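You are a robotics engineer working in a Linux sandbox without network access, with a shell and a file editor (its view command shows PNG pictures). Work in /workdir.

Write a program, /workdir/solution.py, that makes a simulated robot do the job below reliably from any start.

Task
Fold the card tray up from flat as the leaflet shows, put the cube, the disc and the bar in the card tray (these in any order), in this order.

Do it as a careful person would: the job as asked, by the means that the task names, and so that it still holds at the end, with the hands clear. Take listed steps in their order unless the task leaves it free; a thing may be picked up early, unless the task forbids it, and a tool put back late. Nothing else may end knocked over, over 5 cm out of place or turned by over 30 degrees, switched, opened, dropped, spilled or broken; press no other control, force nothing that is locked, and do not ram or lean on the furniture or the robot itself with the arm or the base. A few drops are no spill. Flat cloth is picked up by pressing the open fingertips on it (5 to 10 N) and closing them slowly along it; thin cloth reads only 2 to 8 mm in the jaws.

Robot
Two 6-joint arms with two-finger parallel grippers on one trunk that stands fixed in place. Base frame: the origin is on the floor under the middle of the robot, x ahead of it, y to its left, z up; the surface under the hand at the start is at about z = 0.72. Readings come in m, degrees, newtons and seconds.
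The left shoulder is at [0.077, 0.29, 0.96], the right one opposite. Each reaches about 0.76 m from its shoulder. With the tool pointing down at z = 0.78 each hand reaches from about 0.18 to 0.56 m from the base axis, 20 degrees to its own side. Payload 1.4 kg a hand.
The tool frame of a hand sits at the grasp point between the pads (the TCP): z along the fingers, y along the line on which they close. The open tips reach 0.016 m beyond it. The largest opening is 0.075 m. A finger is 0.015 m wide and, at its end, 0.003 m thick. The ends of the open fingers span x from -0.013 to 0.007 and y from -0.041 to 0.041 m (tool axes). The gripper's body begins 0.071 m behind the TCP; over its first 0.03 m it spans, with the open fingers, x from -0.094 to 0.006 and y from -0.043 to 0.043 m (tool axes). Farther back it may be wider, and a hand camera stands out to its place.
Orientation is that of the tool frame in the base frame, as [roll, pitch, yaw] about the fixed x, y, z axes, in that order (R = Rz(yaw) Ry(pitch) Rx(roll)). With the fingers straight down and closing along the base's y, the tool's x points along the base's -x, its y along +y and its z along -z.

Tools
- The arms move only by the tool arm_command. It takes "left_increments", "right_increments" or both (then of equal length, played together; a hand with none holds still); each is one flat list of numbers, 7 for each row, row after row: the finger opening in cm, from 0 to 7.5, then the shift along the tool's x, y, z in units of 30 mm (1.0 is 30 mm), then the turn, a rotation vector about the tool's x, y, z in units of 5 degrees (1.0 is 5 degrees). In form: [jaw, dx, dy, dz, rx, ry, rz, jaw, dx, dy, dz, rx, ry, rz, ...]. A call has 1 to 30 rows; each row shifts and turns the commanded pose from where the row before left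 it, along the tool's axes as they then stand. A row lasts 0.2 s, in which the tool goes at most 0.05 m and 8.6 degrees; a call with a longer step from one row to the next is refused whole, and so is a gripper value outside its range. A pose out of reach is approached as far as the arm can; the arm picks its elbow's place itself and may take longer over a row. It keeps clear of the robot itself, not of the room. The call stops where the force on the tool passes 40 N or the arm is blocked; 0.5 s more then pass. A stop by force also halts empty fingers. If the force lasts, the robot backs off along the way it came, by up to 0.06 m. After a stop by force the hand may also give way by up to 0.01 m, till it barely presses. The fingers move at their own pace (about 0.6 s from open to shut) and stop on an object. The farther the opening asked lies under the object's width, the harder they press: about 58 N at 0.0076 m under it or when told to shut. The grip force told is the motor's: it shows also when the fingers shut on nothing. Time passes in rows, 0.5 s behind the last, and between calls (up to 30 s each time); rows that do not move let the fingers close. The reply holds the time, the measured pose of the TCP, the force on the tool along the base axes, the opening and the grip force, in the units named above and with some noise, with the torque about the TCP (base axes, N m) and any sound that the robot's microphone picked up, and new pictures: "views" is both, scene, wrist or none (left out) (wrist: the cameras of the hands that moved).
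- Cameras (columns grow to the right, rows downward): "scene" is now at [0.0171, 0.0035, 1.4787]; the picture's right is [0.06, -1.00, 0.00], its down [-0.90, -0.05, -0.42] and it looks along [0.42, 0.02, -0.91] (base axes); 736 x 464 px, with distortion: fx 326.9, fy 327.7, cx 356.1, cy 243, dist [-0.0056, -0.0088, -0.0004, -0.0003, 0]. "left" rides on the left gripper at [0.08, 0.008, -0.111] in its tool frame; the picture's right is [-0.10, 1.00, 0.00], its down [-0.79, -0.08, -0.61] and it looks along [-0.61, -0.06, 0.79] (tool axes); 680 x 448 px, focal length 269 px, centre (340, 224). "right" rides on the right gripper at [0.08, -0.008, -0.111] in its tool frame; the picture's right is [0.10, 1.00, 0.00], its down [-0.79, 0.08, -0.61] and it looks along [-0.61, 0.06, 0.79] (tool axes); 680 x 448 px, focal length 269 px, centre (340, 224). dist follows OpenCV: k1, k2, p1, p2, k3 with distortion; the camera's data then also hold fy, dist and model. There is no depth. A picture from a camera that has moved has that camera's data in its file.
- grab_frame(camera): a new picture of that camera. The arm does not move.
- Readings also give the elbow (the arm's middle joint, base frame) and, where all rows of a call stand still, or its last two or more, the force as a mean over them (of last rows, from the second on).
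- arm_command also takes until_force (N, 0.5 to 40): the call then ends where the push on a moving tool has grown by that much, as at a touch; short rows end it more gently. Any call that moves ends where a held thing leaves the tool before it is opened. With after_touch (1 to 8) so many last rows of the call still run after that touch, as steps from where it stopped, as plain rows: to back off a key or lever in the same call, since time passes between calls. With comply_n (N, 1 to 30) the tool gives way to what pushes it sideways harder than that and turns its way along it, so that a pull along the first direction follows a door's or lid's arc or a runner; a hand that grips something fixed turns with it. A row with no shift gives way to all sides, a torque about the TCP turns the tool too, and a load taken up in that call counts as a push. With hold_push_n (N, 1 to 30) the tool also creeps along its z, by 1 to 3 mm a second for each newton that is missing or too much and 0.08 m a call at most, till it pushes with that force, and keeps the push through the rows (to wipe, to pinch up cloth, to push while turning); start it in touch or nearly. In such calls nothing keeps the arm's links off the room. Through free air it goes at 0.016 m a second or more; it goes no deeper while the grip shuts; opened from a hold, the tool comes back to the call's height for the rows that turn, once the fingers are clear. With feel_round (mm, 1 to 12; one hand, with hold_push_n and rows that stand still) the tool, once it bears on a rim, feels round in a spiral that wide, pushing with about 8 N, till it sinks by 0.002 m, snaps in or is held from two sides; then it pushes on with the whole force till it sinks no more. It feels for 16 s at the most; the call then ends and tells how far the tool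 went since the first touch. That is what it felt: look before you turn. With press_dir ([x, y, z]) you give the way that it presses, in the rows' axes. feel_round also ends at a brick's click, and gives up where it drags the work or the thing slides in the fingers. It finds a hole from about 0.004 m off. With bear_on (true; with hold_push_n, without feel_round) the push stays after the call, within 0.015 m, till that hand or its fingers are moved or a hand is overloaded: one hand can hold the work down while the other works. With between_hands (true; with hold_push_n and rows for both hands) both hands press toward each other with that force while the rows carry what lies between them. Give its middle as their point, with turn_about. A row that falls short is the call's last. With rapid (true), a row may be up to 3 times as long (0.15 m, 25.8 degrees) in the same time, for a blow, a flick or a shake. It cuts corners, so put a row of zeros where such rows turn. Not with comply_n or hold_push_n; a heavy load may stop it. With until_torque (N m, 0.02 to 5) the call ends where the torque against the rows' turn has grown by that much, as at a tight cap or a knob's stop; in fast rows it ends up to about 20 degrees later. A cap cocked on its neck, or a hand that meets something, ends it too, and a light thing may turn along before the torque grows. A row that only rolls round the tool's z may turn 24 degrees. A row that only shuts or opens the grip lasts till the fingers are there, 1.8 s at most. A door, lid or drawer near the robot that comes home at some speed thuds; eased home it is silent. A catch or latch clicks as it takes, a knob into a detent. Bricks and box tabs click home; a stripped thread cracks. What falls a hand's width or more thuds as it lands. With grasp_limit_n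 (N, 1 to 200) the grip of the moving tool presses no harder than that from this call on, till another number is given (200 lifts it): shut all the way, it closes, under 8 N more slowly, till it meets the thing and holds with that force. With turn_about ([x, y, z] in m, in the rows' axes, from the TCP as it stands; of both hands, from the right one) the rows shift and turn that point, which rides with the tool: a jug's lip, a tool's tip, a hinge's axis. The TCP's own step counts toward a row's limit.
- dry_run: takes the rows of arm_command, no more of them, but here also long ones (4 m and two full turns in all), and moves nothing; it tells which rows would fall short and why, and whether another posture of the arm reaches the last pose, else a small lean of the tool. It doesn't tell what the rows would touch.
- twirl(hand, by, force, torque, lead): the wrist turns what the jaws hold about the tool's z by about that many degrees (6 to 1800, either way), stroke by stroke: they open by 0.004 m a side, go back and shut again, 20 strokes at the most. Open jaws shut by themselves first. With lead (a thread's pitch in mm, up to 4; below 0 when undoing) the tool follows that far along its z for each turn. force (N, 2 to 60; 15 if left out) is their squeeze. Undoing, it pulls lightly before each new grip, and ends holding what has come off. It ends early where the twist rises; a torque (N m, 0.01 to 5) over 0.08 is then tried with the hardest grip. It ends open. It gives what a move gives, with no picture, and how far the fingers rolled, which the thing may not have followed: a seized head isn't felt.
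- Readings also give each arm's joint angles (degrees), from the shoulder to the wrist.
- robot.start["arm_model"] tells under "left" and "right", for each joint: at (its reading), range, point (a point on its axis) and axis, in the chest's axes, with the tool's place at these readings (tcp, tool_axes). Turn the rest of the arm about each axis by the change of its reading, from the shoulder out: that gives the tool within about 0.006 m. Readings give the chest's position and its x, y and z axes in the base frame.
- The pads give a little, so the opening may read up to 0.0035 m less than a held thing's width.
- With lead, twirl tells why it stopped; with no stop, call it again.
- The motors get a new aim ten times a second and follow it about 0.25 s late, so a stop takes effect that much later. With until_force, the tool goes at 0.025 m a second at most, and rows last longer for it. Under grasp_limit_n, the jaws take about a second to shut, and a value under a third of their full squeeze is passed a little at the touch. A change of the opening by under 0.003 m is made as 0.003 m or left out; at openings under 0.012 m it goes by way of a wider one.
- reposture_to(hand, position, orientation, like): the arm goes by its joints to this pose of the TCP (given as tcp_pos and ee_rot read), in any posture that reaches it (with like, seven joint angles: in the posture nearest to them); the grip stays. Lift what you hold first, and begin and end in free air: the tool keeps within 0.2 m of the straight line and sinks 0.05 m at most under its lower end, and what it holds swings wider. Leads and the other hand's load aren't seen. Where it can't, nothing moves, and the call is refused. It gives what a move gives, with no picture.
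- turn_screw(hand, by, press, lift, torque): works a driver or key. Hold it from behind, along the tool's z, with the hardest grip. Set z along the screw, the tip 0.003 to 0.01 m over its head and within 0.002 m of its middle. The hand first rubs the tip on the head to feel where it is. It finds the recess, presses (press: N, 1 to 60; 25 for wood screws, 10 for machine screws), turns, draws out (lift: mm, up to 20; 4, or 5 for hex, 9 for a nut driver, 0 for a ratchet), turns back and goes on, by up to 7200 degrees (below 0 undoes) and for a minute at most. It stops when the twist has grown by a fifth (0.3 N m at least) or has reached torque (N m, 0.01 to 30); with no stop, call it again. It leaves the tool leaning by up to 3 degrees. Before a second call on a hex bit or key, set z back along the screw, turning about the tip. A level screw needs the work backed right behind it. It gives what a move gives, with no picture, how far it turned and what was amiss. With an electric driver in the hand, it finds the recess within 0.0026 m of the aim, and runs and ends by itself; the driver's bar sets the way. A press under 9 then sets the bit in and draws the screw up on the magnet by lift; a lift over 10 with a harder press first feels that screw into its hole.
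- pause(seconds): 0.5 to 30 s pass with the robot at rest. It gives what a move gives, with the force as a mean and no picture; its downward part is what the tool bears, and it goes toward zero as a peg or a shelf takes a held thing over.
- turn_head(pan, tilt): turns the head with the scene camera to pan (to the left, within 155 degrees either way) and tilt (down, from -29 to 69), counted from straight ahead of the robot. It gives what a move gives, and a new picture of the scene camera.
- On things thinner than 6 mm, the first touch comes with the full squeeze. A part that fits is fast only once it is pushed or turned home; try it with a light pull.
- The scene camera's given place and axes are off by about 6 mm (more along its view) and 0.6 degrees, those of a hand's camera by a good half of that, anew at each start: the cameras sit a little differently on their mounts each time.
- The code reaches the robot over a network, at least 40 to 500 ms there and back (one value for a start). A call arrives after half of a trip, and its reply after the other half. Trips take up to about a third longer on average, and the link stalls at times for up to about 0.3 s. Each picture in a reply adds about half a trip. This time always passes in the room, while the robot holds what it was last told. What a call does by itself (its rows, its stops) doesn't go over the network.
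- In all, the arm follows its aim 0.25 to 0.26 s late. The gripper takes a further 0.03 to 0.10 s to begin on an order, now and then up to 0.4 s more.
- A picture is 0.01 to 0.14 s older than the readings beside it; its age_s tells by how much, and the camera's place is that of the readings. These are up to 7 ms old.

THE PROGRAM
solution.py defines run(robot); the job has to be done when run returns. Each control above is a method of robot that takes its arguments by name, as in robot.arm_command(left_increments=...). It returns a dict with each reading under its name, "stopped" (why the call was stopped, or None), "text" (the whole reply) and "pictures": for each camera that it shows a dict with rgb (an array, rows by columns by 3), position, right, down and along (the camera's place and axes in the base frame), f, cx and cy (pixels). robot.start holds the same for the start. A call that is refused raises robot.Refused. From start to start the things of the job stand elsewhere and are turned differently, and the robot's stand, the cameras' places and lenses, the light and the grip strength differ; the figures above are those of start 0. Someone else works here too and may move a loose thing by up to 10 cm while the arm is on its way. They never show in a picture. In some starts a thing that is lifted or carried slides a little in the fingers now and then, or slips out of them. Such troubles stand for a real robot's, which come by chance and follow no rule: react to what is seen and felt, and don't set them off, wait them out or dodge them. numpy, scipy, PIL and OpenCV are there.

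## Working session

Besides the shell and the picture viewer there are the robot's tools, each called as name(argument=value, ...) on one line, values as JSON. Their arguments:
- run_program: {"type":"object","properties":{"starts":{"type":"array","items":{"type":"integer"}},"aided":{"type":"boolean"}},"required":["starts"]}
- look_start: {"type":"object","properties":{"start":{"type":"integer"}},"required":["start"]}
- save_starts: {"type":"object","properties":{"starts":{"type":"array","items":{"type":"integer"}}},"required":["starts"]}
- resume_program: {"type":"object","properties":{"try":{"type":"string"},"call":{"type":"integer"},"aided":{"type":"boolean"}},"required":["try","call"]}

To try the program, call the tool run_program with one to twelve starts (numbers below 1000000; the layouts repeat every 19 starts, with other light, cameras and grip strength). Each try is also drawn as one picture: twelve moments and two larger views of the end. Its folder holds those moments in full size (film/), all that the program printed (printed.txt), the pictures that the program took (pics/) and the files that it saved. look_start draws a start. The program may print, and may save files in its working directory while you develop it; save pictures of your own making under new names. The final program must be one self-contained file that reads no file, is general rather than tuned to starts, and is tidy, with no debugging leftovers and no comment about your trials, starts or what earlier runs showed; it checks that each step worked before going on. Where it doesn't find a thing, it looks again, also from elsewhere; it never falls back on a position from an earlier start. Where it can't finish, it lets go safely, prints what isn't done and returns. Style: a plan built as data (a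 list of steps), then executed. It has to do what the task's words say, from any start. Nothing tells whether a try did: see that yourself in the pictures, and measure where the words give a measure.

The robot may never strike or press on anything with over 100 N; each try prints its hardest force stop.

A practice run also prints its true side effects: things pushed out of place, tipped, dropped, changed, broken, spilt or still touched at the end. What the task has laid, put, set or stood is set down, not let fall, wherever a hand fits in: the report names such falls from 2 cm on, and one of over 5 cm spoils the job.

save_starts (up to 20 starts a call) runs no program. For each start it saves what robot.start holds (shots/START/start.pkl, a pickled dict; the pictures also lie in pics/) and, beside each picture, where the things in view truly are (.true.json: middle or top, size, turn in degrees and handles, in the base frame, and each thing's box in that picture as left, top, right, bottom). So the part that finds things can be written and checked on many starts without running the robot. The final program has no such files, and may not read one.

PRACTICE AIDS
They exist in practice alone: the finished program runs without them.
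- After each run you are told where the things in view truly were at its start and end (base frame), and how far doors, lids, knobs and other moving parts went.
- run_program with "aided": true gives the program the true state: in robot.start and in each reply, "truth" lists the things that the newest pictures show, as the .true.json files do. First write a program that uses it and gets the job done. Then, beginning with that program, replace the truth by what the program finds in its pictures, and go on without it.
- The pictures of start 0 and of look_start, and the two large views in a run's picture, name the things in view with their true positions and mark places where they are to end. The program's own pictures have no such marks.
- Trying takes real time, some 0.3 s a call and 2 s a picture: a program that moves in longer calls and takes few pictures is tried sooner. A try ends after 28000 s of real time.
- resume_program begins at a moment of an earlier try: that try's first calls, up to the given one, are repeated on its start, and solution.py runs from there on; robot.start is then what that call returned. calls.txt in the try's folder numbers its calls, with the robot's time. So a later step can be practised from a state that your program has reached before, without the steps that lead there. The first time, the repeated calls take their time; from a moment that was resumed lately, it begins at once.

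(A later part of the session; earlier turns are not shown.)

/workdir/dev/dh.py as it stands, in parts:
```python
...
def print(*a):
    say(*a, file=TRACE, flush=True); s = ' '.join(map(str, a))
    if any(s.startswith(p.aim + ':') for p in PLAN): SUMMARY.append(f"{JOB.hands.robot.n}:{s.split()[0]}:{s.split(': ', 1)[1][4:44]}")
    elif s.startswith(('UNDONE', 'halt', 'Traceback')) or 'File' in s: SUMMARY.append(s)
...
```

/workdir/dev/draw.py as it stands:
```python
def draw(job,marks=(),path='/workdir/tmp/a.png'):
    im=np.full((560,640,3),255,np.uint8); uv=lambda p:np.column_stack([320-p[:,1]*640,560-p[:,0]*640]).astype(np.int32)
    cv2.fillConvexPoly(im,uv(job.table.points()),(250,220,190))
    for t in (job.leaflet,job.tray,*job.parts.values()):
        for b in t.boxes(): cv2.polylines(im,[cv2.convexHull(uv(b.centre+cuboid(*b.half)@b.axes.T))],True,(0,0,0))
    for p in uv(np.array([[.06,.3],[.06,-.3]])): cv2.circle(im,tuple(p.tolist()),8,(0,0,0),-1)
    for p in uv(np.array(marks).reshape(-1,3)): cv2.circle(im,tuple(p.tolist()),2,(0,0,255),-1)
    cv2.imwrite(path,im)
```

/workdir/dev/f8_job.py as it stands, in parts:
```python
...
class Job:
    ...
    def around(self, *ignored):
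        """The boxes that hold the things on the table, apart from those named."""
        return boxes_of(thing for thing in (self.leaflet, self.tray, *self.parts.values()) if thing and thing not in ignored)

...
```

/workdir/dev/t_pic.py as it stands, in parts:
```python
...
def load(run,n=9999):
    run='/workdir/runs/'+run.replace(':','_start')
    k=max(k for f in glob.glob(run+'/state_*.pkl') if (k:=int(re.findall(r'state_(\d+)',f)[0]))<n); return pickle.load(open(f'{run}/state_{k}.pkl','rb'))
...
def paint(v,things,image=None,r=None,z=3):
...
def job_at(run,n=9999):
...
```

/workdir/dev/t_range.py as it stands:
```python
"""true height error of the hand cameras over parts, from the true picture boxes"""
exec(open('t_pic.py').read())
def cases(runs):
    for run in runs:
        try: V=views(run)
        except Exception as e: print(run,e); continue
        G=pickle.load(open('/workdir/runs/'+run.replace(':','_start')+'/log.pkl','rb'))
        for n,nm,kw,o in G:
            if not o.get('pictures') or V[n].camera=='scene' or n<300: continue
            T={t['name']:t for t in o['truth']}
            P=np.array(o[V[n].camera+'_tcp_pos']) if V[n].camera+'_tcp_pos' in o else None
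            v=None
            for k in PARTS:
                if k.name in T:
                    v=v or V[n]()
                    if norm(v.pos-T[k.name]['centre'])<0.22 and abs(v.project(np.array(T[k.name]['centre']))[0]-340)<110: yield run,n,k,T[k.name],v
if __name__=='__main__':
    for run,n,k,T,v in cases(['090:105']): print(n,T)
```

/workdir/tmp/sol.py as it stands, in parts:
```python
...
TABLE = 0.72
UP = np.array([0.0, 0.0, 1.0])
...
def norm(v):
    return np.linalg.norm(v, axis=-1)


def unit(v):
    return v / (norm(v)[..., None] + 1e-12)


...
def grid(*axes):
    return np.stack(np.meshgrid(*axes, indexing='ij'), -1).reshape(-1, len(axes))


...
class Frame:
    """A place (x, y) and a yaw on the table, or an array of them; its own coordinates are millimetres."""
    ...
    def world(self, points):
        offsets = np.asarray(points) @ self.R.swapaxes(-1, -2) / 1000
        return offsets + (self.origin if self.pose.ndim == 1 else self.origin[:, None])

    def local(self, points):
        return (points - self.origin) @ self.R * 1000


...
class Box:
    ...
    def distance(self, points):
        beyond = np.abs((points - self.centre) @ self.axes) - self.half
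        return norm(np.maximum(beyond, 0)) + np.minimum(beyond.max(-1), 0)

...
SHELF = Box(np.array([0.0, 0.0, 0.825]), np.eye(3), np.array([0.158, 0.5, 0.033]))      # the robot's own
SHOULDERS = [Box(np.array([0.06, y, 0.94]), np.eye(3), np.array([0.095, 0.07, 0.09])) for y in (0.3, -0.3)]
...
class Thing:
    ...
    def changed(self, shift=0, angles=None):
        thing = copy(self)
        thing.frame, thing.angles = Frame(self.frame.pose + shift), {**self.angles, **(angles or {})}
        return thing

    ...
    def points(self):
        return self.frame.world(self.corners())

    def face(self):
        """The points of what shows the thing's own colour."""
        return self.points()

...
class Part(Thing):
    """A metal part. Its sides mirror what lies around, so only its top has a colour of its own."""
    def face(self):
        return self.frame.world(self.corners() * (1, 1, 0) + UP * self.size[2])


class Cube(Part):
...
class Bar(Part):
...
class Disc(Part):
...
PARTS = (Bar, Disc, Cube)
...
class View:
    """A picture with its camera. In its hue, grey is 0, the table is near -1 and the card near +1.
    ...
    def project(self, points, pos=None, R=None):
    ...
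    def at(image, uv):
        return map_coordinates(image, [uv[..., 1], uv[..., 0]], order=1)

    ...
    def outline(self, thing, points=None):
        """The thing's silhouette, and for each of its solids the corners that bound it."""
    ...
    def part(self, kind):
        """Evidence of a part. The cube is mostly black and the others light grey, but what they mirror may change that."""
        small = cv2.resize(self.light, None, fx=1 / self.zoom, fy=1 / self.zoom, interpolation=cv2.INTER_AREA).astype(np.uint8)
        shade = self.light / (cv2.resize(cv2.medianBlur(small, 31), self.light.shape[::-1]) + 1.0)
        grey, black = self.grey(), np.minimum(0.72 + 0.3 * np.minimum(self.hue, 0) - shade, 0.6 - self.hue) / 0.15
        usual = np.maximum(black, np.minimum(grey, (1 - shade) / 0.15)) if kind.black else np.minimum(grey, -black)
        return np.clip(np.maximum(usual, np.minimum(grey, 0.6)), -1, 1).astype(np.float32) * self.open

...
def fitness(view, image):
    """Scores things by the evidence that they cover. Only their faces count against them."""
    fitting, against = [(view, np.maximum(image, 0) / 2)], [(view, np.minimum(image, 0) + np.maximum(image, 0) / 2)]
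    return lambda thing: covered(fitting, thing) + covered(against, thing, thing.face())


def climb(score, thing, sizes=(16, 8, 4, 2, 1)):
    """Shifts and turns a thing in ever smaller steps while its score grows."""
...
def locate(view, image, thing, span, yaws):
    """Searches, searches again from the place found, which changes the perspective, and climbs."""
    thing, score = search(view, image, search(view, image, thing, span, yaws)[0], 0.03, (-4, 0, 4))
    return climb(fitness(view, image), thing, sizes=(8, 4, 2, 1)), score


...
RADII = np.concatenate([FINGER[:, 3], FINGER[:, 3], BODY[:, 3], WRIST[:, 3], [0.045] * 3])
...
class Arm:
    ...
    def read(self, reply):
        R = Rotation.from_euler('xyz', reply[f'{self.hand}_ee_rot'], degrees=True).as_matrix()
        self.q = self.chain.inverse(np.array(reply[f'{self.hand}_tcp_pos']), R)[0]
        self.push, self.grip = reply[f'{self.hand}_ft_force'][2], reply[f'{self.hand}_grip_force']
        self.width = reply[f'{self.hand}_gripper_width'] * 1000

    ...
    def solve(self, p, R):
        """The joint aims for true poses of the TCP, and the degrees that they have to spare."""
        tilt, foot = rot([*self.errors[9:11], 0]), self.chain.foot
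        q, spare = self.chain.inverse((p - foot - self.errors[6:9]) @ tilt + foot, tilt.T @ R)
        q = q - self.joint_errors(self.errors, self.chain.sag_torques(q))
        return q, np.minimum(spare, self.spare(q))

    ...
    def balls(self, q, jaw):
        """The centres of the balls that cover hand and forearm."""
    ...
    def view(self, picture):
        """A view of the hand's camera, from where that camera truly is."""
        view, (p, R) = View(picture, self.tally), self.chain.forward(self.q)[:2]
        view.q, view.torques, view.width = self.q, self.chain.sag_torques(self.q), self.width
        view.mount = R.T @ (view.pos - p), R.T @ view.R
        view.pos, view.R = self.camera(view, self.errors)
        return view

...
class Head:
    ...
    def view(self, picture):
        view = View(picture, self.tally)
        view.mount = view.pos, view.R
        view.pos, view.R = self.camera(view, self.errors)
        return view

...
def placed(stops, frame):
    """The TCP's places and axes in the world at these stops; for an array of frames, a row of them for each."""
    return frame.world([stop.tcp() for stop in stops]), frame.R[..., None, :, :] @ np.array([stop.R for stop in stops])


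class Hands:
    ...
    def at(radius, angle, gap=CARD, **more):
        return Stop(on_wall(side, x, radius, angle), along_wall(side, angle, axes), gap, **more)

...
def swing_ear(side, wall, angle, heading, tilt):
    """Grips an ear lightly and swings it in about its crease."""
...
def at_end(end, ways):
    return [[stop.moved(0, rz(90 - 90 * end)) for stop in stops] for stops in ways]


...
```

```bash
cd /workdir/dev; cat > t_106b.py <<'E'
exec(open('t_pic.py').read())
job=job_at('090:106',353); tray=job.tray; boxes=job.around(tray)
def why(arm,stops,pose):
    q,spare=arm.solve(*placed(stops,Frame(pose))); gaps=np.array([s.gap for s in stops]); balls=arm.balls(q,gaps)
    lo=q-arm.chain.range[:,0]; hi=arm.chain.range[:,1]-q
    d={'reach':spare.min(),**{f'j{j}lo':lo[:,j].min() for j in range(6)},**{f'j{j}hi':hi[:,j].min() for j in range(6)}}
    for nm,b,m in [('shelf',SHELF,10),('sh1',SHOULDERS[0],10),('sh2',SHOULDERS[1],10),('nb',arm.neighbour,0)]+[(f'box{i}',b,0) for i,b in enumerate(boxes)]:
        g=(b.distance(balls)-RADII)*1000-m; i,k=np.unravel_index(g.argmin(),g.shape); d[f'{nm}(s{i},b{k})']=g.min()
    return ' '.join(f'{k}={v:.0f}' for k,v in d.items() if v<10)
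if __name__=='__main__':
  for arm in job.arms:
    for heading in (180,0):
        for tilt in (-6,2,10,18,26,34):
            f=at_end(1,[swing_ear(-1,85,-8,heading,tilt)])[0]
            print(arm.hand,heading,tilt,why(arm,f,tray.frame.pose))
  print(job.arms[0].chain.range,job.arms[1].chain.range)
E
python t_106b.py
```

```text
right 180 -6 reach=-53 j5lo=-53 j5hi=-49 shelf(s8,b18)=-15 sh2(s9,b23)=-8
right 180 2 reach=-53 j5lo=-53 j5hi=-51 shelf(s1,b13)=-15 sh2(s0,b13)=-2
right 180 10 reach=-54 j5lo=-54 j5hi=-52 shelf(s1,b13)=-17 sh2(s1,b19)=-14
right 180 18 reach=-55 j5lo=-55 j5hi=-54 shelf(s1,b13)=-19 sh2(s1,b19)=-26
right 180 26 reach=-56 j5lo=-56 j2hi=9 j5hi=-55 shelf(s1,b13)=-21 sh2(s1,b19)=-33
right 180 34 reach=-57 j5lo=-56 j2hi=7 j5hi=-57 shelf(s1,b13)=-22 sh2(s1,b19)=-36
right 0 -6 reach=10 j2hi=10 shelf(s1,b18)=-30 sh2(s0,b18)=-33
right 0 2 reach=1 j5hi=1 shelf(s1,b18)=-29 sh2(s0,b18)=-32
right 0 10 reach=-8 j5hi=-8 shelf(s1,b18)=-28 sh2(s0,b18)=-31
right 0 18 reach=-16 j5hi=-16 shelf(s6,b8)=-31 sh2(s0,b18)=-29
right 0 26 reach=-24 j5hi=-24 shelf(s6,b8)=-44 sh2(s0,b18)=-27
right 0 34 reach=-31 j5hi=-31 shelf(s10,b8)=-52 sh2(s9,b19)=-32
left 180 -6 reach=-56 j5lo=-56 j3hi=6 j5hi=-43 shelf(s8,b17)=-16 sh2(s13,b18)=-5 nb(s0,b8)=-12
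left 180 2 reach=-56 j5lo=-56 j3hi=-1 j5hi=-44 shelf(s1,b14)=-15 sh2(s0,b8)=-2 nb(s0,b8)=-29
left 180 10 reach=-56 j5lo=-56 j3hi=-8 j5hi=-45 shelf(s1,b14)=-20 sh2(s0,b8)=-8 nb(s0,b8)=-12
left 180 18 reach=-63 j5lo=-57 j3hi=-15 j5hi=-46 shelf(s1,b14)=-30 sh2(s0,b8)=-17 nb(s0,b20)=9
left 180 26 reach=-101 j5lo=-58 j3hi=-21 j5hi=-48 shelf(s1,b14)=-39 sh2(s0,b8)=-24
left 180 34 reach=-139 j5lo=-58 j3hi=-28 j5hi=-49 shelf(s1,b16)=-42 sh2(s1,b19)=-32
left 0 -6 reach=-102 j3hi=-2 shelf(s1,b17)=-42 sh2(s1,b19)=-31 nb(s0,b20)=-14
left 0 2 reach=-65 j3hi=2 shelf(s1,b17)=-40 sh2(s0,b17)=-41 nb(s1,b20)=-22
left 0 10 reach=-28 j5lo=9 j3hi=7 shelf(s1,b17)=-31 sh2(s0,b17)=-36 nb(s1,b20)=-31
left 0 18 reach=-2 j5lo=6 shelf(s10,b8)=-31 sh2(s0,b17)=-29 nb(s2,b20)=-19
left 0 26 reach=-4 j5lo=2 j3hi=-4 shelf(s10,b8)=-44 sh2(s0,b17)=-27 nb(s10,b20)=7
left 0 34 reach=-18 j5lo=-3 j3hi=-8 shelf(s10,b8)=-51 sh2(s0,b17)=-25 nb(s7,b20)=2
[[ -45.   90.]
 [ -88.  118.]
 [   2.  175.]
 [ -88.   88.]
 [   2.  178.]
 [-118.  118.]] [[ -90.    4.]
 [ -88.  118.]
 [   2.  175.]
 [ -88.   88.]
 [   2.  178.]
 [-118.  118.]]
```

```bash
cd /workdir/dev; cat > t_range2.py <<'E'
exec(open('t_range.py').read().split("if __name__")[0])
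runs=[r.replace('_start',':') for r in sorted(x.split('/')[-2] for x in glob.glob('/workdir/runs/*/log.pkl')) if r[:3] in ('082','083','084','090')]
out=[]
for run,n,k,T,v in cases(runs):
    if abs(T['foot_top_z'][0]-0.72)>0.001 or v.width<35: continue
    G=pickle.load(open('/workdir/runs/'+run.replace(':','_start')+'/log.pkl','rb'))
    prev=[g for g in G if g[0]==n-1][0]
    d=T['centre']-v.pos
    if abs(v.project(np.array(T['centre']))[1]-130)>130: continue
    v.hue=v.hue.astype(np.float16); v.light=v.light.astype(np.float16); v.open=v.open.astype(np.uint8)
    out.append((run,n,k.name,T,dict(v.__dict__)))
pickle.dump(out,open('/workdir/tmp/near_parts.pkl','wb')); print(len(out),Counter(o[2] for o in out))
E
time python t_range2.py
```

```text
147 Counter({'cube': 55, 'disc': 49, 'bar': 43})
real	1m5.961s
user	0m51.076s
sys	0m4.769s
```

```bash
cd /workdir/dev; cat > t_range3.py <<'E'
exec(open('t_pic.py').read())
C=pickle.load(open('/workdir/tmp/near_parts.pkl','rb')); K={k.name:k for k in PARTS}
def mk(d):
    v=View.__new__(View); v.__dict__.update(d); v.hue=v.hue.astype(np.float32); v.light=v.light.astype(np.float32); v.open=v.open.astype(np.float32); return v
def spot(view,part,span=0.04):
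    seen,score=locate(view,view.part(part),part,span,np.arange(-part.period/2,part.period/2,7.5)); return seen,score
def gauge(view,part):
    """v1"""
    evidence,found=view.part(part),[]
    for dz in range(-12,25,3):
        lifted=copy(view); lifted.pos=view.pos+UP*dz/1000
        top=part.face().mean(0); guess=part.changed(((top-view.pos)*dz/1000/(view.pos[2]-top[2]))*(1,1,0))
        score=fitness(lifted,evidence); seen=climb(score,guess,sizes=(2,1,0.5)); found.append((score(seen),dz,seen,lifted))
    return found
if __name__=='__main__':
    rows=[]
    for run,n,name,T,d in C:
        v=mk(d); guess=K[name]((*T['centre'][:2],T['yaw']+90)); s,sc=spot(v,guess)
        if sc<0.55: continue
        f=gauge(v,s); b=max(f,key=lambda t:t[0]); z=np.array([t[0] for t in f])/b[0]
        rows.append((run,n,name,b[1],b[2].frame.pose,s.frame.pose)); 
        print(run,n,v.q[0]<0 and '' or '',name,f"x{T['centre'][0]:.2f} dz {b[1]:3d} flat {np.sum(z>0.98)}",end=' | ' if len(rows)%3 else '\n')
    pickle.dump(rows,open('/workdir/tmp/gauge.pkl','wb'))
E
time python t_range3.py
```

```text
082:19 507  bar x0.56 dz   0 flat 3 | 082:19 507  disc x0.53 dz  15 flat 4 | 082:19 521  disc x0.53 dz  15 flat 4
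082:19 535  cube x0.44 dz  -3 flat 5 | 082:19 537  cube x0.44 dz  -3 flat 6 | 082:21 503  bar x0.66 dz  -3 flat 4
082:21 505  bar x0.66 dz  -3 flat 3 | 082:21 520  disc x0.71 dz   3 flat 3 | 082:21 522  disc x0.71 dz   0 flat 3
082:21 524  disc x0.71 dz  -3 flat 3 | 082:21 529  disc x0.53 dz   3 flat 3 | 082:21 533  disc x0.53 dz   9 flat 4
082:21 548  cube x0.53 dz  -3 flat 4 | 082:21 550  cube x0.53 dz  -6 flat 5 | 082:27 412  bar x0.72 dz   3 flat 2
082:27 421  bar x0.52 dz   0 flat 3 | 082:27 425  bar x0.52 dz   0 flat 4 | 082:27 439  disc x0.63 dz   9 flat 2
082:27 454  cube x0.45 dz   9 flat 5 | 082:27 456  cube x0.45 dz   9 flat 5 | 082:30 447  bar x0.48 dz   3 flat 4
082:30 459  disc x0.68 dz   6 flat 3 | 082:30 468  disc x0.55 dz   6 flat 3 | 082:30 472  disc x0.55 dz  15 flat 5
082:30 472  cube x0.52 dz   6 flat 7 | 082:30 482  disc x0.51 dz  15 flat 3 | 082:30 495  cube x0.52 dz  12 flat 4
082:30 497  cube x0.52 dz  12 flat 4 | 082:33 455  bar x0.62 dz   0 flat 4 | 082:33 469  disc x0.65 dz   3 flat 4
082:33 478  disc x0.49 dz  -3 flat 5 | 082:33 482  disc x0.49 dz   9 flat 5 | 082:33 496  cube x0.38 dz  15 flat 5
082:33 498  cube x0.38 dz  15 flat 5 | 082:34 469  bar x0.51 dz   0 flat 4 | 082:34 481  disc x0.69 dz   6 flat 2
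082:34 483  disc x0.69 dz   3 flat 3 | 082:34 492  disc x0.54 dz   6 flat 3 | 082:34 496  disc x0.54 dz   9 flat 3
082:34 511  cube x0.64 dz   0 flat 4 | 082:34 513  cube x0.64 dz   0 flat 3 | 082:36 454  bar x0.71 dz   3 flat 2
082:36 461  bar x0.57 dz  -3 flat 3 | 082:36 465  bar x0.57 dz  -3 flat 3 | 082:36 479  disc x0.58 dz   3 flat 5
082:36 494  cube x0.40 dz   9 flat 4 | 082:36 496  cube x0.40 dz   9 flat 4 | 082:37 468  bar x0.63 dz   0 flat 3
082:37 477  bar x0.56 dz  -3 flat 2 | 082:37 481  bar x0.56 dz  -3 flat 5 | 082:37 495  disc x0.67 dz   6 flat 3
082:37 502  disc x0.55 dz   3 flat 3 | 082:37 506  disc x0.55 dz  12 flat 3 | 082:37 520  cube x0.69 dz   3 flat 3
082:37 522  cube x0.69 dz   3 flat 3 | 082:37 529  cube x0.53 dz -12 flat 1 | 082:37 533  cube x0.53 dz  -3 flat 7
082:37 535  cube x0.53 dz  -3 flat 6 | 083:41 568  bar x0.54 dz   0 flat 4 | 083:41 570  bar x0.54 dz  -3 flat 4
083:41 581  disc x0.69 dz   6 flat 4 | 083:41 590  disc x0.58 dz  -3 flat 5 | 083:41 601  disc x0.58 dz  12 flat 5
083:41 615  cube x0.64 dz   9 flat 3 | 083:41 636  cube x0.46 dz   0 flat 3 | 083:41 659  cube x0.40 dz   0 flat 6
083:41 661  cube x0.40 dz   0 flat 5 | 083:44 537  disc x0.61 dz   6 flat 3 | 083:44 544  bar x0.64 dz   6 flat 2
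083:44 559  disc x0.61 dz  12 flat 3 | 083:44 571  cube x0.55 dz  -3 flat 6 | 083:44 573  cube x0.55 dz  -3 flat 5
083:48 606  bar x0.58 dz   3 flat 3 | 083:48 608  bar x0.58 dz   3 flat 3 | 083:48 620  bar x0.58 dz   3 flat 4
083:48 622  bar x0.58 dz   0 flat 3 | 083:48 636  disc x0.67 dz   9 flat 4 | 083:48 638  disc x0.67 dz   6 flat 5
083:48 647  disc x0.54 dz   3 flat 5 | 083:48 651  disc x0.54 dz  15 flat 4 | 083:48 653  disc x0.54 dz  12 flat 5
083:48 665  cube x0.69 dz  -3 flat 4 | 083:48 667  cube x0.69 dz  -3 flat 4 | 084:39 700  bar x0.51 dz  -3 flat 4
084:39 710  disc x0.58 dz   6 flat 4 | 084:39 721  cube x0.54 dz -12 flat 4 | 084:39 723  cube x0.54 dz  -6 flat 5
084:42 538  bar x0.50 dz  -3 flat 4 | 084:42 538  cube x0.57 dz  -9 flat 6 | 084:42 550  disc x0.56 dz   9 flat 3
084:42 562  cube x0.57 dz   0 flat 4 | 084:42 564  cube x0.57 dz   6 flat 3 | 084:42 566  cube x0.57 dz  -3 flat 4
084:42 568  cube x0.57 dz  -3 flat 5 | 084:42 580  cube x0.54 dz   3 flat 3 | 084:42 582  cube x0.54 dz   0 flat 3
084:43 482  bar x0.65 dz   3 flat 4 | 084:43 493  bar x0.65 dz   3 flat 3 | 084:43 506  disc x0.56 dz  12 flat 4
084:43 517  cube x0.68 dz   3 flat 4 | 084:45 510  bar x0.58 dz   0 flat 3 | 084:45 522  disc x0.51 dz  12 flat 4
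084:45 532  cube x0.42 dz   9 flat 3 | 084:45 534  cube x0.42 dz   6 flat 4 | 084:50 450  bar x0.68 dz -12 flat 1
084:50 450  disc x0.64 dz -12 flat 3 | 084:50 453  bar x0.68 dz  -3 flat 2 | 084:50 456  bar x0.68 dz -12 flat 2
084:50 456  disc x0.64 dz  -3 flat 3 | 084:50 458  bar x0.68 dz -12 flat 2 | 084:50 458  disc x0.64 dz  -6 flat 4
084:50 461  bar x0.68 dz  -3 flat 2 | 084:50 466  bar x0.68 dz  -3 flat 1 | 084:50 474  bar x0.57 dz  -6 flat 3
084:50 476  bar x0.57 dz  -6 flat 3 | 084:50 485  bar x0.57 dz  -6 flat 4 | 084:50 487  bar x0.57 dz  -6 flat 4
084:50 500  disc x0.64 dz   0 flat 4 | 084:50 513  cube x0.54 dz   6 flat 3 | 084:51 426  bar x0.64 dz  -3 flat 2
084:51 439  disc x0.50 dz  12 flat 4 | 084:51 452  cube x0.57 dz   9 flat 3 | 084:51 454  cube x0.57 dz   6 flat 3
084:54 456  bar x0.71 dz  -3 flat 2 | 084:54 464  bar x0.47 dz   0 flat 4 | 084:54 466  bar x0.47 dz  -3 flat 4
084:54 476  disc x0.52 dz  -3 flat 6 | 084:54 486  cube x0.55 dz   6 flat 4 | 084:54 488  cube x0.55 dz   9 flat 5
084:66 536  bar x0.65 dz   0 flat 3 | 084:66 549  disc x0.39 dz  12 flat 5 | 084:66 561  cube x0.53 dz   0 flat 5
084:66 563  cube x0.53 dz   0 flat 5 | 090:105 516  bar x0.58 dz   3 flat 3 | 090:105 529  disc x0.67 dz  12 flat 5
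090:105 541  disc x0.68 dz  15 flat 4 | 090:105 554  disc x0.70 dz  15 flat 4 | 090:105 566  disc x0.74 dz -12 flat 1
090:105 568  disc x0.74 dz -12 flat 1 | 090:105 590  cube x0.69 dz   0 flat 2 | 090:105 617  cube x0.69 dz   0 flat 2
090:105 644  cube x0.69 dz   0 flat 2 | 090:105 671  cube x0.69 dz   0 flat 2 | 090:105 698  cube x0.69 dz   0 flat 2
090:105 725  cube x0.69 dz   0 flat 2 | 090:105 752  cube x0.69 dz   0 flat 2 | 090:105 779  cube x0.69 dz   0 flat 2
real	0m55.002s
user	0m49.413s
sys	0m3.116s
```

```bash
cd /workdir/dev; cat > t_range4.py <<'E'
exec(open('t_range3.py').read().split("if __name__")[0])
def along_outline(view, thing, points, spacing):
    hulls, corners = view.outline(thing, points)[1], view.project(points)
    weights, normals, one = [], [], np.eye(len(points))
    for hull in hulls:
        for a, b in zip(hull, np.roll(hull, -1)):
            count = int(norm(points[b] - points[a]) / spacing)
            share = ((np.arange(count) + 1) / (count + 1))[:, None]
            weights.append(one[a] * (1 - share) + one[b] * share)
            normals.append(np.tile(unit(corners[b] - corners[a])[::-1] * (1, -1), (count, 1)))
    return np.concatenate(weights), np.concatenate(normals)
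CAP=0.5
def gauge(view, part):
    ray = part.face().mean(0) - view.pos
    images, sunk = (np.log(view.light + 10) * 1.5, view.hue * 0.5), 0
    for step, depths in ((1.5, np.arange(-12, 25, 3)), (0.5, np.arange(-4, 4.1, 0.8))):
        outlines = [(points, *along_outline(view, part, points, 0.005)) for points in (part.points(), part.face())]
        edge = part.frame.local(np.concatenate([w @ points for points, w, _ in outlines]))
        normals = np.concatenate([n for *_, n in outlines]) * (step + 1)
        trials = grid(*[np.arange(-6, 7) * step / 1000] * 2, np.arange(-2, 3) * 2 * step * (part.period > 15), depths / 1000)
        shifts = trials[:, :3] - trials[:, 3:] * ray * (1, 1, 0) / ray[2]
        uv = view.project(Frame(part.frame.pose + shifts).world(edge) - (sunk + trials[:, 3, None, None]) * UP)
        contrast = np.hypot(*[view.at(image, uv + normals) - view.at(image, uv - normals) for image in images])
        scores = np.minimum(contrast, CAP).mean(1); best = scores.argmax()
        part, sunk = part.changed(shifts[best]), sunk + trials[best, 3]
    return part, sunk * 1000, scores[best]
if __name__=='__main__':
    rows=[]; ims=[]
    for run,n,name,T,d in C:
        if run=='090:105' and n>600: continue
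        v=mk(d); guess=K[name]((*T['centre'][:2],T['yaw']+90)); s,sc=spot(v,guess)
        if sc<0.55 or abs(v.project(s.frame.origin)[0]-340)>70: continue
        g,dz,q=gauge(v,s); rows.append(1)
        print(run,n,name[0],f"x{T['centre'][0]:.2f} {dz:5.1f} q{q:.2f}",end=' | ' if len(rows)%5 else '\n')
        w=copy(v); w.pos=v.pos+UP*dz/1000; im=paint(w,[g],r=75,z=1.4); uv=((w.project(g.face())-(w.project(g.frame.origin+UP*.01).astype(int)-75)+.5)*1.4).astype(np.int32)
        cv2.polylines(im,[cv2.convexHull(uv)],True,(0,0,255),1); cv2.putText(im,f'{run[4:]} {n} {dz:.0f}',(3,14),0,.5,(0,255,255),1); ims.append(im)
    pickle.dump(ims,open('/workdir/tmp/ims.pkl','wb'))
    for k in range(0,len(ims),48):
        b=ims[k:k+48]; b+=[0*b[0]]*(-len(b)%8); cv2.imwrite(f'o{k//48+1}.png',np.vstack([np.hstack(b[i:i+8]) for i in range(0,len(b),8)]))
E
time python t_range4.py
```

```text
082:19 507 b x0.56   5.8 q0.48 | 082:19 521 d x0.53  23.4 q0.44 | 082:19 535 c x0.44  16.6 q0.49 | 082:19 537 c x0.44  16.4 q0.50 | 082:21 503 b x0.66  -2.2 q0.40
082:21 505 b x0.66  -2.2 q0.40 | 082:21 520 d x0.71   4.4 q0.30 | 082:21 522 d x0.71   0.8 q0.30 | 082:21 524 d x0.71  -1.4 q0.29 | 082:21 529 d x0.53   5.2 q0.30
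082:21 533 d x0.53  12.8 q0.43 | 082:21 548 c x0.53  10.6 q0.50 | 082:21 550 c x0.53   9.8 q0.49 | 082:27 412 b x0.72   3.8 q0.47 | 082:27 421 b x0.52  -0.0 q0.49
082:27 425 b x0.52  14.4 q0.48 | 082:27 439 d x0.63  11.2 q0.39 | 082:27 454 c x0.45   3.0 q0.38 | 082:27 456 c x0.45   1.0 q0.40 | 082:30 447 b x0.48  12.8 q0.48
082:30 459 d x0.68   9.0 q0.33 | 082:30 468 d x0.55   7.4 q0.33 | 082:30 472 d x0.55  16.4 q0.44 | 082:30 472 c x0.52  21.2 q0.27 | 082:30 482 d x0.51  20.0 q0.43
082:30 495 c x0.52   8.0 q0.44 | 082:30 497 c x0.52   6.0 q0.44 | 082:33 455 b x0.62   3.8 q0.48 | 082:33 469 d x0.65   7.4 q0.37 | 082:33 478 d x0.49   7.4 q0.35
082:33 482 d x0.49   7.4 q0.38 | 082:33 496 c x0.38   2.0 q0.43 | 082:33 498 c x0.38   3.0 q0.42 | 082:34 469 b x0.51   2.8 q0.45 | 082:34 481 d x0.69   5.2 q0.32
082:34 483 d x0.69   4.4 q0.30 | 082:34 492 d x0.54   6.0 q0.31 | 082:34 496 d x0.54  14.8 q0.42 | 082:34 511 c x0.64  10.4 q0.47 | 082:34 513 c x0.64   8.8 q0.46
082:36 454 b x0.71   3.0 q0.42 | 082:36 461 b x0.57   4.6 q0.46 | 082:36 465 b x0.57  -2.4 q0.47 | 082:36 479 d x0.58   6.8 q0.40 | 082:36 494 c x0.40   6.2 q0.44
082:36 496 c x0.40  -0.0 q0.41 | 082:37 468 b x0.63   2.2 q0.39 | 082:37 477 b x0.56   3.6 q0.47 | 082:37 481 b x0.56  12.8 q0.48 | 082:37 495 d x0.67   8.8 q0.38
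082:37 502 d x0.55   7.4 q0.38 | 082:37 506 d x0.55  11.0 q0.39 | 082:37 520 c x0.69   6.8 q0.36 | 082:37 522 c x0.69   6.8 q0.37 | 082:37 529 c x0.53   3.8 q0.35
082:37 533 c x0.53  13.0 q0.49 | 082:37 535 c x0.53  18.2 q0.49 | 083:41 568 b x0.54   3.0 q0.48 | 083:41 570 b x0.54   3.6 q0.48 | 083:41 581 d x0.69   9.8 q0.35
083:41 590 d x0.58   8.4 q0.34 | 083:41 601 d x0.58  22.0 q0.43 | 083:41 615 c x0.64   4.6 q0.38 | 083:41 636 c x0.46  20.2 q0.30 | 083:41 659 c x0.40   4.4 q0.50
083:41 661 c x0.40   4.6 q0.49 | 083:44 537 d x0.61   6.6 q0.42 | 083:44 544 b x0.64   5.2 q0.45 | 083:44 559 d x0.61  11.8 q0.37 | 083:44 571 c x0.55  18.6 q0.49
083:44 573 c x0.55  14.4 q0.50 | 083:48 606 b x0.58   4.4 q0.48 | 083:48 608 b x0.58   4.0 q0.48 | 083:48 620 b x0.58   6.8 q0.48 | 083:48 622 b x0.58   2.2 q0.48
083:48 636 d x0.67  13.4 q0.38 | 083:48 638 d x0.67  13.4 q0.36 | 083:48 647 d x0.54  10.4 q0.37 | 083:48 651 d x0.54  17.8 q0.37 | 083:48 653 d x0.54  21.6 q0.44
083:48 665 c x0.69   7.4 q0.45 | 083:48 667 c x0.69  12.2 q0.42 | 084:39 700 b x0.51   8.4 q0.48 | 084:39 710 d x0.58   6.6 q0.41 | 084:39 721 c x0.54  12.6 q0.46
084:39 723 c x0.54  13.6 q0.49 | 084:42 538 b x0.50  15.2 q0.47 | 084:42 550 d x0.56   8.8 q0.36 | 084:42 562 c x0.57  12.2 q0.48 | 084:42 564 c x0.57   4.6 q0.40
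084:42 566 c x0.57   6.6 q0.47 | 084:42 568 c x0.57   7.4 q0.47 | 084:42 580 c x0.54   3.8 q0.41 | 084:42 582 c x0.54   3.0 q0.43 | 084:43 482 b x0.65   2.8 q0.48
084:43 493 b x0.65   3.6 q0.48 | 084:43 506 d x0.56  12.0 q0.41 | 084:43 517 c x0.68  12.0 q0.46 | 084:45 510 b x0.58   3.0 q0.46 | 084:45 522 d x0.51  14.2 q0.45
084:45 532 c x0.42   5.2 q0.42 | 084:45 534 c x0.42   3.0 q0.43 | 084:50 450 b x0.68 -11.2 q0.29 | 084:50 450 d x0.64  -6.0 q0.30 | 084:50 456 b x0.68  -2.2 q0.29
084:50 458 b x0.68  -5.2 q0.29 | 084:50 461 b x0.68  -1.4 q0.35 | 084:50 466 b x0.68  -1.4 q0.48 | 084:50 474 b x0.57   4.0 q0.48 | 084:50 476 b x0.57   6.6 q0.48
084:50 485 b x0.57   4.6 q0.48 | 084:50 487 b x0.57   6.0 q0.48 | 084:50 500 d x0.64   8.0 q0.41 | 084:50 513 c x0.54   1.6 q0.46 | 084:51 426 b x0.64   0.2 q0.48
084:51 439 d x0.50  17.2 q0.44 | 084:51 452 c x0.57   1.6 q0.40 | 084:51 454 c x0.57   4.0 q0.41 | 084:54 456 b x0.71   1.4 q0.44 | 084:54 464 b x0.47   8.2 q0.48
084:54 466 b x0.47   8.4 q0.48 | 084:54 476 d x0.52  10.4 q0.42 | 084:54 486 c x0.55   3.0 q0.43 | 084:54 488 c x0.55  -0.8 q0.41 | 084:66 536 b x0.65   2.8 q0.49
084:66 549 d x0.39  16.4 q0.44 | 084:66 561 c x0.53  13.6 q0.50 | 084:66 563 c x0.53  11.4 q0.49 | 090:105 516 b x0.58   7.6 q0.48 | 090:105 529 d x0.67  18.0 q0.37
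090:105 541 d x0.68  18.8 q0.34 | 090:105 554 d x0.70  18.0 q0.29 | 090:105 566 d x0.74  14.0 q0.26 | 090:105 568 d x0.74  15.0 q0.30 | 090:105 590 c x0.69   3.6 q0.34
real	0m51.198s
user	0m46.042s
sys	0m2.130s
```

View /workdir/dev/o1.png

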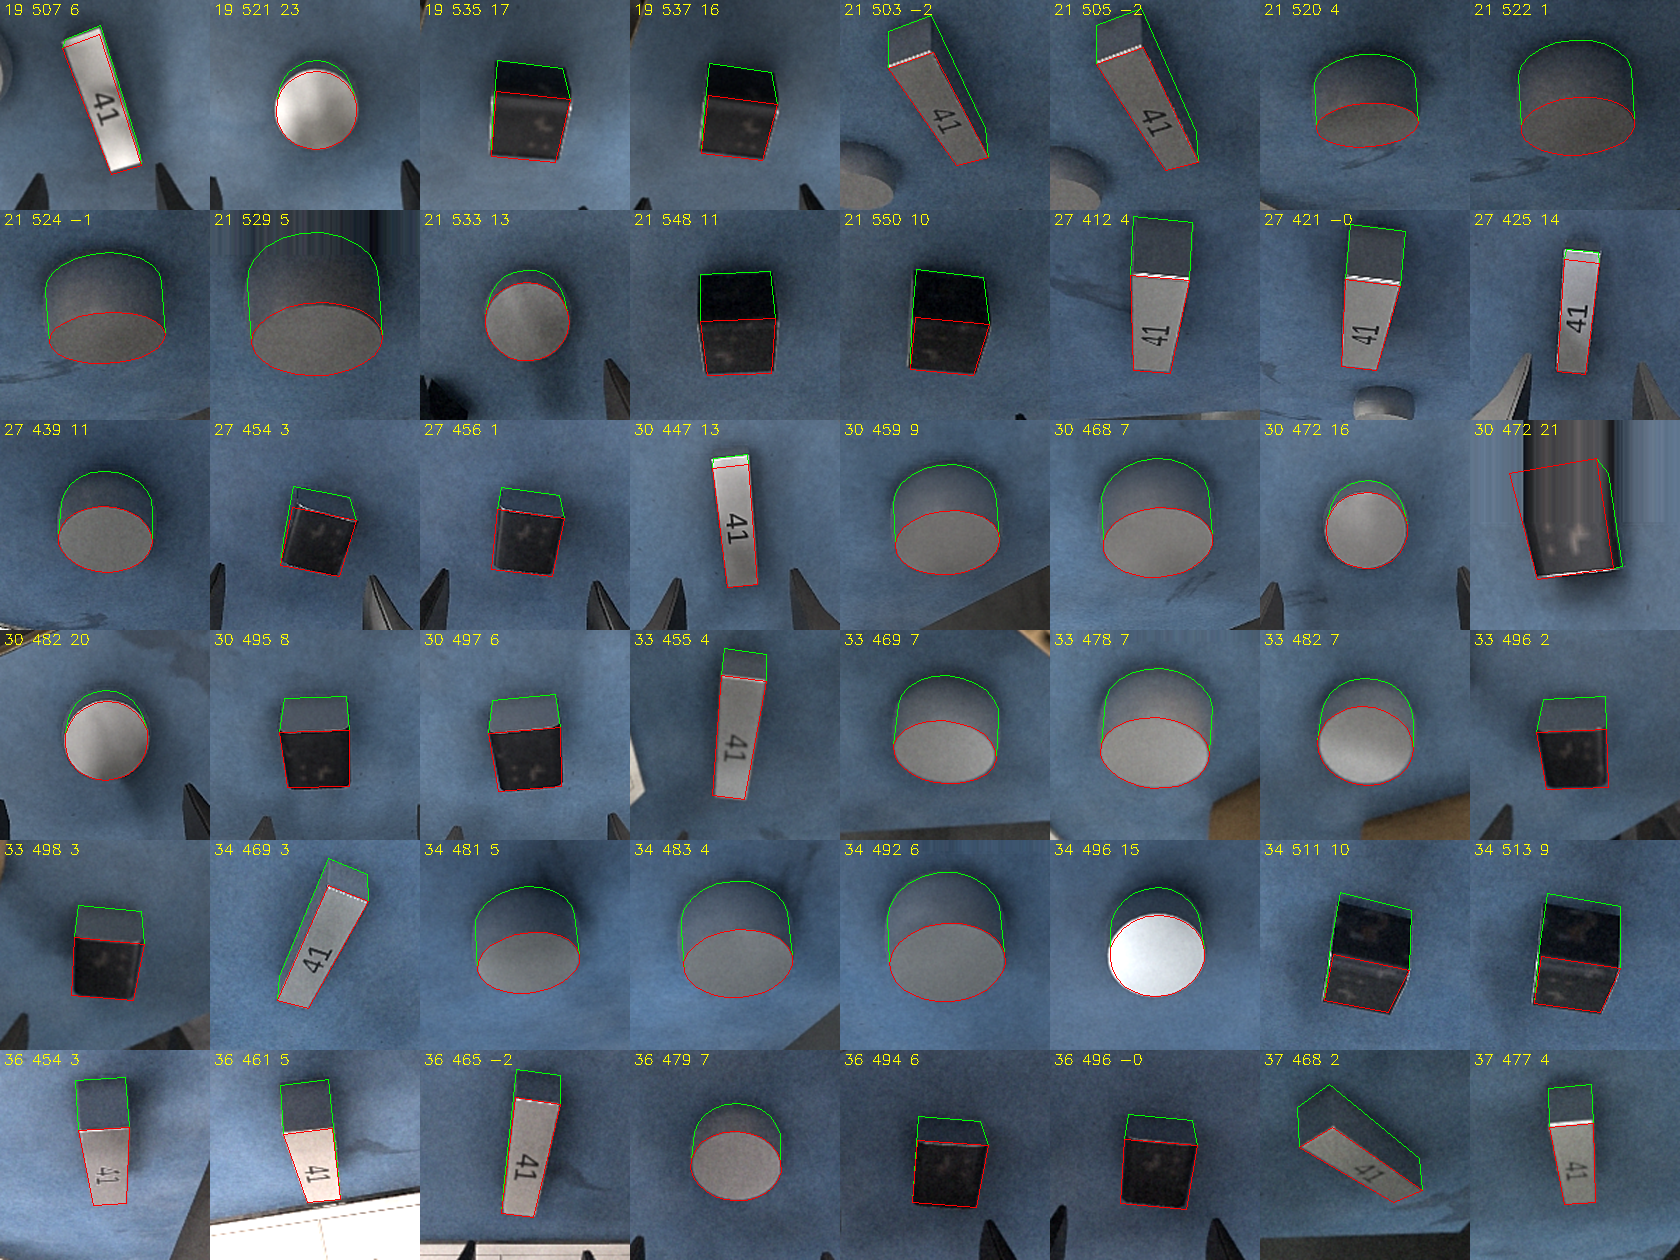

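```bash
cd /workdir/dev; python - <<'E'
import pickle,glob,numpy as np
from collections import Counter
for f in sorted(glob.glob('/workdir/runs/08[234]*/log.pkl')):
    G=pickle.load(open(f,'rb')); W=[]
    for n,nm,kw,o in G:
        for h in ('left','right'):
            if f'{h}_increments' in kw and kw[f'{h}_increments'][-7]==0 and o[h+'_gripper_width']>0.012 and o[h+'_grip_force']>30: W.append(round(o[h+'_gripper_width']*1000,1))
    T={t['name']:t['size'] for g in G for t in g[3].get('truth',[]) if t['name'] in('disc','bar','cube')}
    print(f[14:26],sorted(set(W)),T.get('disc'),T.get('bar'),T.get('cube'))
E
```

```text
082_start19/ [17.6, 32.8, 44.6] [0.046, 0.046, 0.02] [0.018, 0.07, 0.018] [0.033, 0.033, 0.033]
082_start21/ [17.6, 32.8, 43.3, 44.5] [0.046, 0.046, 0.02] [0.018, 0.07, 0.018] [0.033, 0.033, 0.033]
082_start27/ [17.4, 17.5, 32.9, 44.4, 44.5] [0.046, 0.046, 0.02] [0.018, 0.07, 0.018] [0.033, 0.033, 0.033]
082_start30/ [17.5, 32.8, 44.6, 44.8] [0.046, 0.046, 0.02] [0.018, 0.07, 0.018] [0.033, 0.033, 0.033]
082_start33/ [17.6, 32.6, 44.5, 44.8] [0.046, 0.046, 0.02] [0.018, 0.07, 0.018] [0.033, 0.033, 0.033]
082_start34/ [17.4, 32.6, 32.8, 44.5, 44.6] [0.046, 0.046, 0.02] [0.018, 0.07, 0.018] [0.033, 0.033, 0.033]
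082_start36/ [17.2, 17.6, 32.8, 44.8] [0.046, 0.046, 0.02] [0.018, 0.07, 0.018] [0.033, 0.033, 0.033]
082_start37/ [17.6, 32.6, 33.0, 44.5, 44.8] [0.046, 0.046, 0.02] [0.018, 0.07, 0.018] [0.033, 0.033, 0.033]
083_start41/ [17.4, 32.4, 32.7, 33.3, 44.4, 44.7] [0.046, 0.046, 0.02] [0.018, 0.07, 0.018] [0.033, 0.033, 0.033]
083_start44/ [17.2, 32.8, 44.5] [0.046, 0.046, 0.02] [0.018, 0.07, 0.018] [0.033, 0.033, 0.033]
083_start47/ [] [0.046, 0.046, 0.02] [0.018, 0.07, 0.018] [0.033, 0.033, 0.033]
083_start48/ [17.2, 17.6, 32.8, 42.4, 44.7] [0.046, 0.046, 0.02] [0.018, 0.07, 0.018] [0.033, 0.033, 0.033]
084_start39/ [17.5, 32.8, 44.7] [0.046, 0.046, 0.02] [0.018, 0.07, 0.018] [0.033, 0.033, 0.033]
084_start42/ [17.6, 32.8, 44.6] [0.046, 0.046, 0.02] [0.018, 0.07, 0.018] [0.033, 0.033, 0.033]
084_start43/ [17.5, 32.8, 44.7] [0.046, 0.046, 0.02] [0.018, 0.07, 0.018] [0.033, 0.033, 0.033]
084_start45/ [17.4, 32.8, 44.5] [0.046, 0.046, 0.02] [0.018, 0.07, 0.018] [0.033, 0.033, 0.033]
084_start50/ [17.2, 17.7, 32.6, 44.7] [0.046, 0.046, 0.02] [0.018, 0.07, 0.018] [0.033, 0.033, 0.033]
084_start51/ [17.6, 32.8, 44.6] [0.046, 0.046, 0.02] [0.018, 0.07, 0.018] [0.033, 0.033, 0.033]
084_start54/ [17.2, 17.4, 32.8, 44.7] [0.046, 0.046, 0.02] [0.018, 0.07, 0.018] [0.033, 0.033, 0.033]
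084_start66/ [17.7, 32.7, 32.9, 44.9] [0.046, 0.046, 0.02] [0.018, 0.07, 0.018] [0.033, 0.033, 0.033]
```

```bash
cd /workdir/dev; cat > t_range5.py <<'E'
exec(open('t_range4.py').read().split("if __name__")[0])
Disc.size=np.array([45.,45,20]); Disc.bevel,Bar.bevel,Cube.bevel=1.0,0.5,0.8
Part.face=lambda self: self.frame.world(self.corners() * (1 - 2 * self.bevel / self.size) * (1, 1, 0) + UP * self.size[2])
PR=float(sys.argv[1])
def gauge(view, part):
    ray = part.face().mean(0) - view.pos
    images, sunk = (np.log(view.light + 10) * 1.5, view.hue * 0.5), 0
    for step, depths in ((1.5, np.arange(-12, 19, 3)), (0.5, np.arange(-3, 3.1, 0.75))):
        outlines = [(points, *along_outline(view, part, points, 0.005)) for points in (part.points(), part.face())]
        edge = part.frame.local(np.concatenate([w @ points for points, w, _ in outlines]))
        normals = np.concatenate([n for *_, n in outlines]) * (step + 1)
        trials = grid(*[np.arange(-6, 7) * step / 1000] * 2, np.arange(-2, 3) * 2 * step * (part.period > 15), depths / 1000)
        shifts = trials[:, :3] - trials[:, 3:] * ray * (1, 1, 0) / ray[2]
        uv = view.project(Frame(part.frame.pose + shifts).world(edge) - (sunk + trials[:, 3, None, None]) * UP)
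        contrast = np.hypot(*[view.at(image, uv + normals) - view.at(image, uv - normals) for image in images])
        scores = np.log(np.tanh(contrast / 0.6).mean(1)) - PR * ((sunk + trials[:, 3]) / 0.01) ** 2; best = scores.argmax()
        part, sunk = part.changed(shifts[best]), sunk + trials[best, 3]
    return part, sunk * 1000, np.exp(scores[best])
if __name__=='__main__':
    ims=[]; last=None
    for run,n,name,T,d in C:
        if run=='090:105' and n>600: continue
        v=mk(d); guess=K[name]((*T['centre'][:2],T['yaw']+90)); s,sc=spot(v,guess)
        if sc<0.55 or abs(v.project(s.frame.origin)[0]-340)>70: continue
        g,dz,q=gauge(v,s)
        if run!=last: print('\n'+run[4:],end=': '); last=run
        print(f"{name[0]}{T['centre'][0]*100:.0f}h{(v.pos[2]-TABLE)*100:.0f} {dz:.0f}",end=', ')
        w=copy(v); w.pos=v.pos+UP*dz/1000; im=paint(w,[g],r=75,z=1.4); uv=((w.project(g.face())-(w.project(g.frame.origin+UP*.01).astype(int)-75)+.5)*1.4).astype(np.int32)
        cv2.polylines(im,[cv2.convexHull(uv)],True,(0,0,255),1); cv2.putText(im,f'{run[4:]} {n} {dz:.0f}',(3,14),0,.5,(0,255,255),1)
        if v.pos[2]-TABLE<0.135: ims.append(im)
    b=ims[-40:]; b+=[0*b[0]]*(-len(b)%8); cv2.imwrite(f'o1.png',np.vstack([np.hstack(b[i:i+8]) for i in range(0,len(b),8)]))
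E
time python t_range5.py 0.03
```

```text
Traceback (most recent call last):
  File "/workdir/dev/t_range5.py", line 1, in <module>
    exec(open('t_range4.py').read().split("if __name__")[0])
    ~~~~^^^^^^^^^^^^^^^^^^^^^^^^^^^^^^^^^^^^^^^^^^^^^^^^^^^^
  File "<string>", line 1
    exec(open('t_range3.py').read().split("
                                          ^
SyntaxError: unterminated string literal (detected at line 1)

real	0m0.085s
user	0m0.046s
sys	0m0.005s
```

```bash
cd /workdir/dev; sed -i '1s/.*/exec(open("t_range4.py").read().rsplit("if __name__",1)[0])/' t_range5.py; time python t_range5.py 0.03
```

```text
19: b56h20 5, d53h20 8, c44h18 12, c44h18 12, 
21: b66h13 -5, b66h13 -4, d71h9 1, d71h10 -2, d71h9 -5, d52h9 2, d52h20 3, c53h16 4, c53h16 2, 
27: b72h9 4, b52h10 -2, b52h20 8, d63h14 4, c45h21 5, c45h21 3, 
30: b48h20 8, d68h11 3, d55h11 2, d55h20 5, c52h20 20, d51h20 7, c52h18 3, c52h19 3, 
33: b62h16 0, d65h11 4, d49h11 3, d49h16 4, c38h19 3, c38h19 3, 
34: b50h16 1, d69h11 1, d69h11 -2, d54h11 2, d54h16 4, c64h13 6, c64h13 5, 
36: b72h9 2, b57h9 0, b57h15 -5, d58h16 2, c40h20 2, c40h20 2, 
37: b63h11 1, b56h12 -3, b56h20 1, d67h12 2, d55h11 2, d55h16 4, c69h10 5, c69h10 5, c53h9 3, c53h21 9, c53h19 6, 
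41: b54h15 2, b54h15 0, d69h11 5, d58h12 5, d58h21 5, c64h11 4, c46h11 0, c40h16 2, c40h16 0, 
44: d61h9 5, b64h13 2, d61h13 5, c55h20 12, c55h20 10, 
48: b58h14 2, b58h14 3, b58h16 4, b58h16 2, d67h14 7, d67h14 6, d54h14 4, d54h21 7, d54h21 7, c69h12 4, c69h12 3, 
39: b51h20 0, d58h16 1, c54h16 12, c54h16 8, 
42: b50h16 -2, d56h15 2, c57h13 6, c57h14 4, c57h13 3, c57h13 3, c54h13 3, c54h13 2, 
43: b65h13 2, b65h13 2, d56h16 5, c68h12 7, 
45: b58h16 -1, d51h20 6, c42h16 3, c42h16 2, 
50: b68h9 -11, d64h9 -9, b68h8 -3, b68h8 -5, b68h9 -5, b68h9 -5, b57h20 -3, b57h20 -3, b57h21 -3, b57h21 0, d64h14 0, c54h14 1, 
51: b64h13 -2, d50h20 5, c57h15 2, c57h14 2, 
54: b71h9 0, b48h20 -2, b48h20 5, d52h16 4, c55h20 2, c55h20 2, 
66: b65h13 2, d39h20 7, c53h16 8, c53h16 5, 
105: b58h15 5, d67h13 10, d68h13 11, d70h11 12, d74h9 11, d74h9 10, c69h8 5, 
real	0m49.970s
user	0m43.103s
sys	0m1.935s
```

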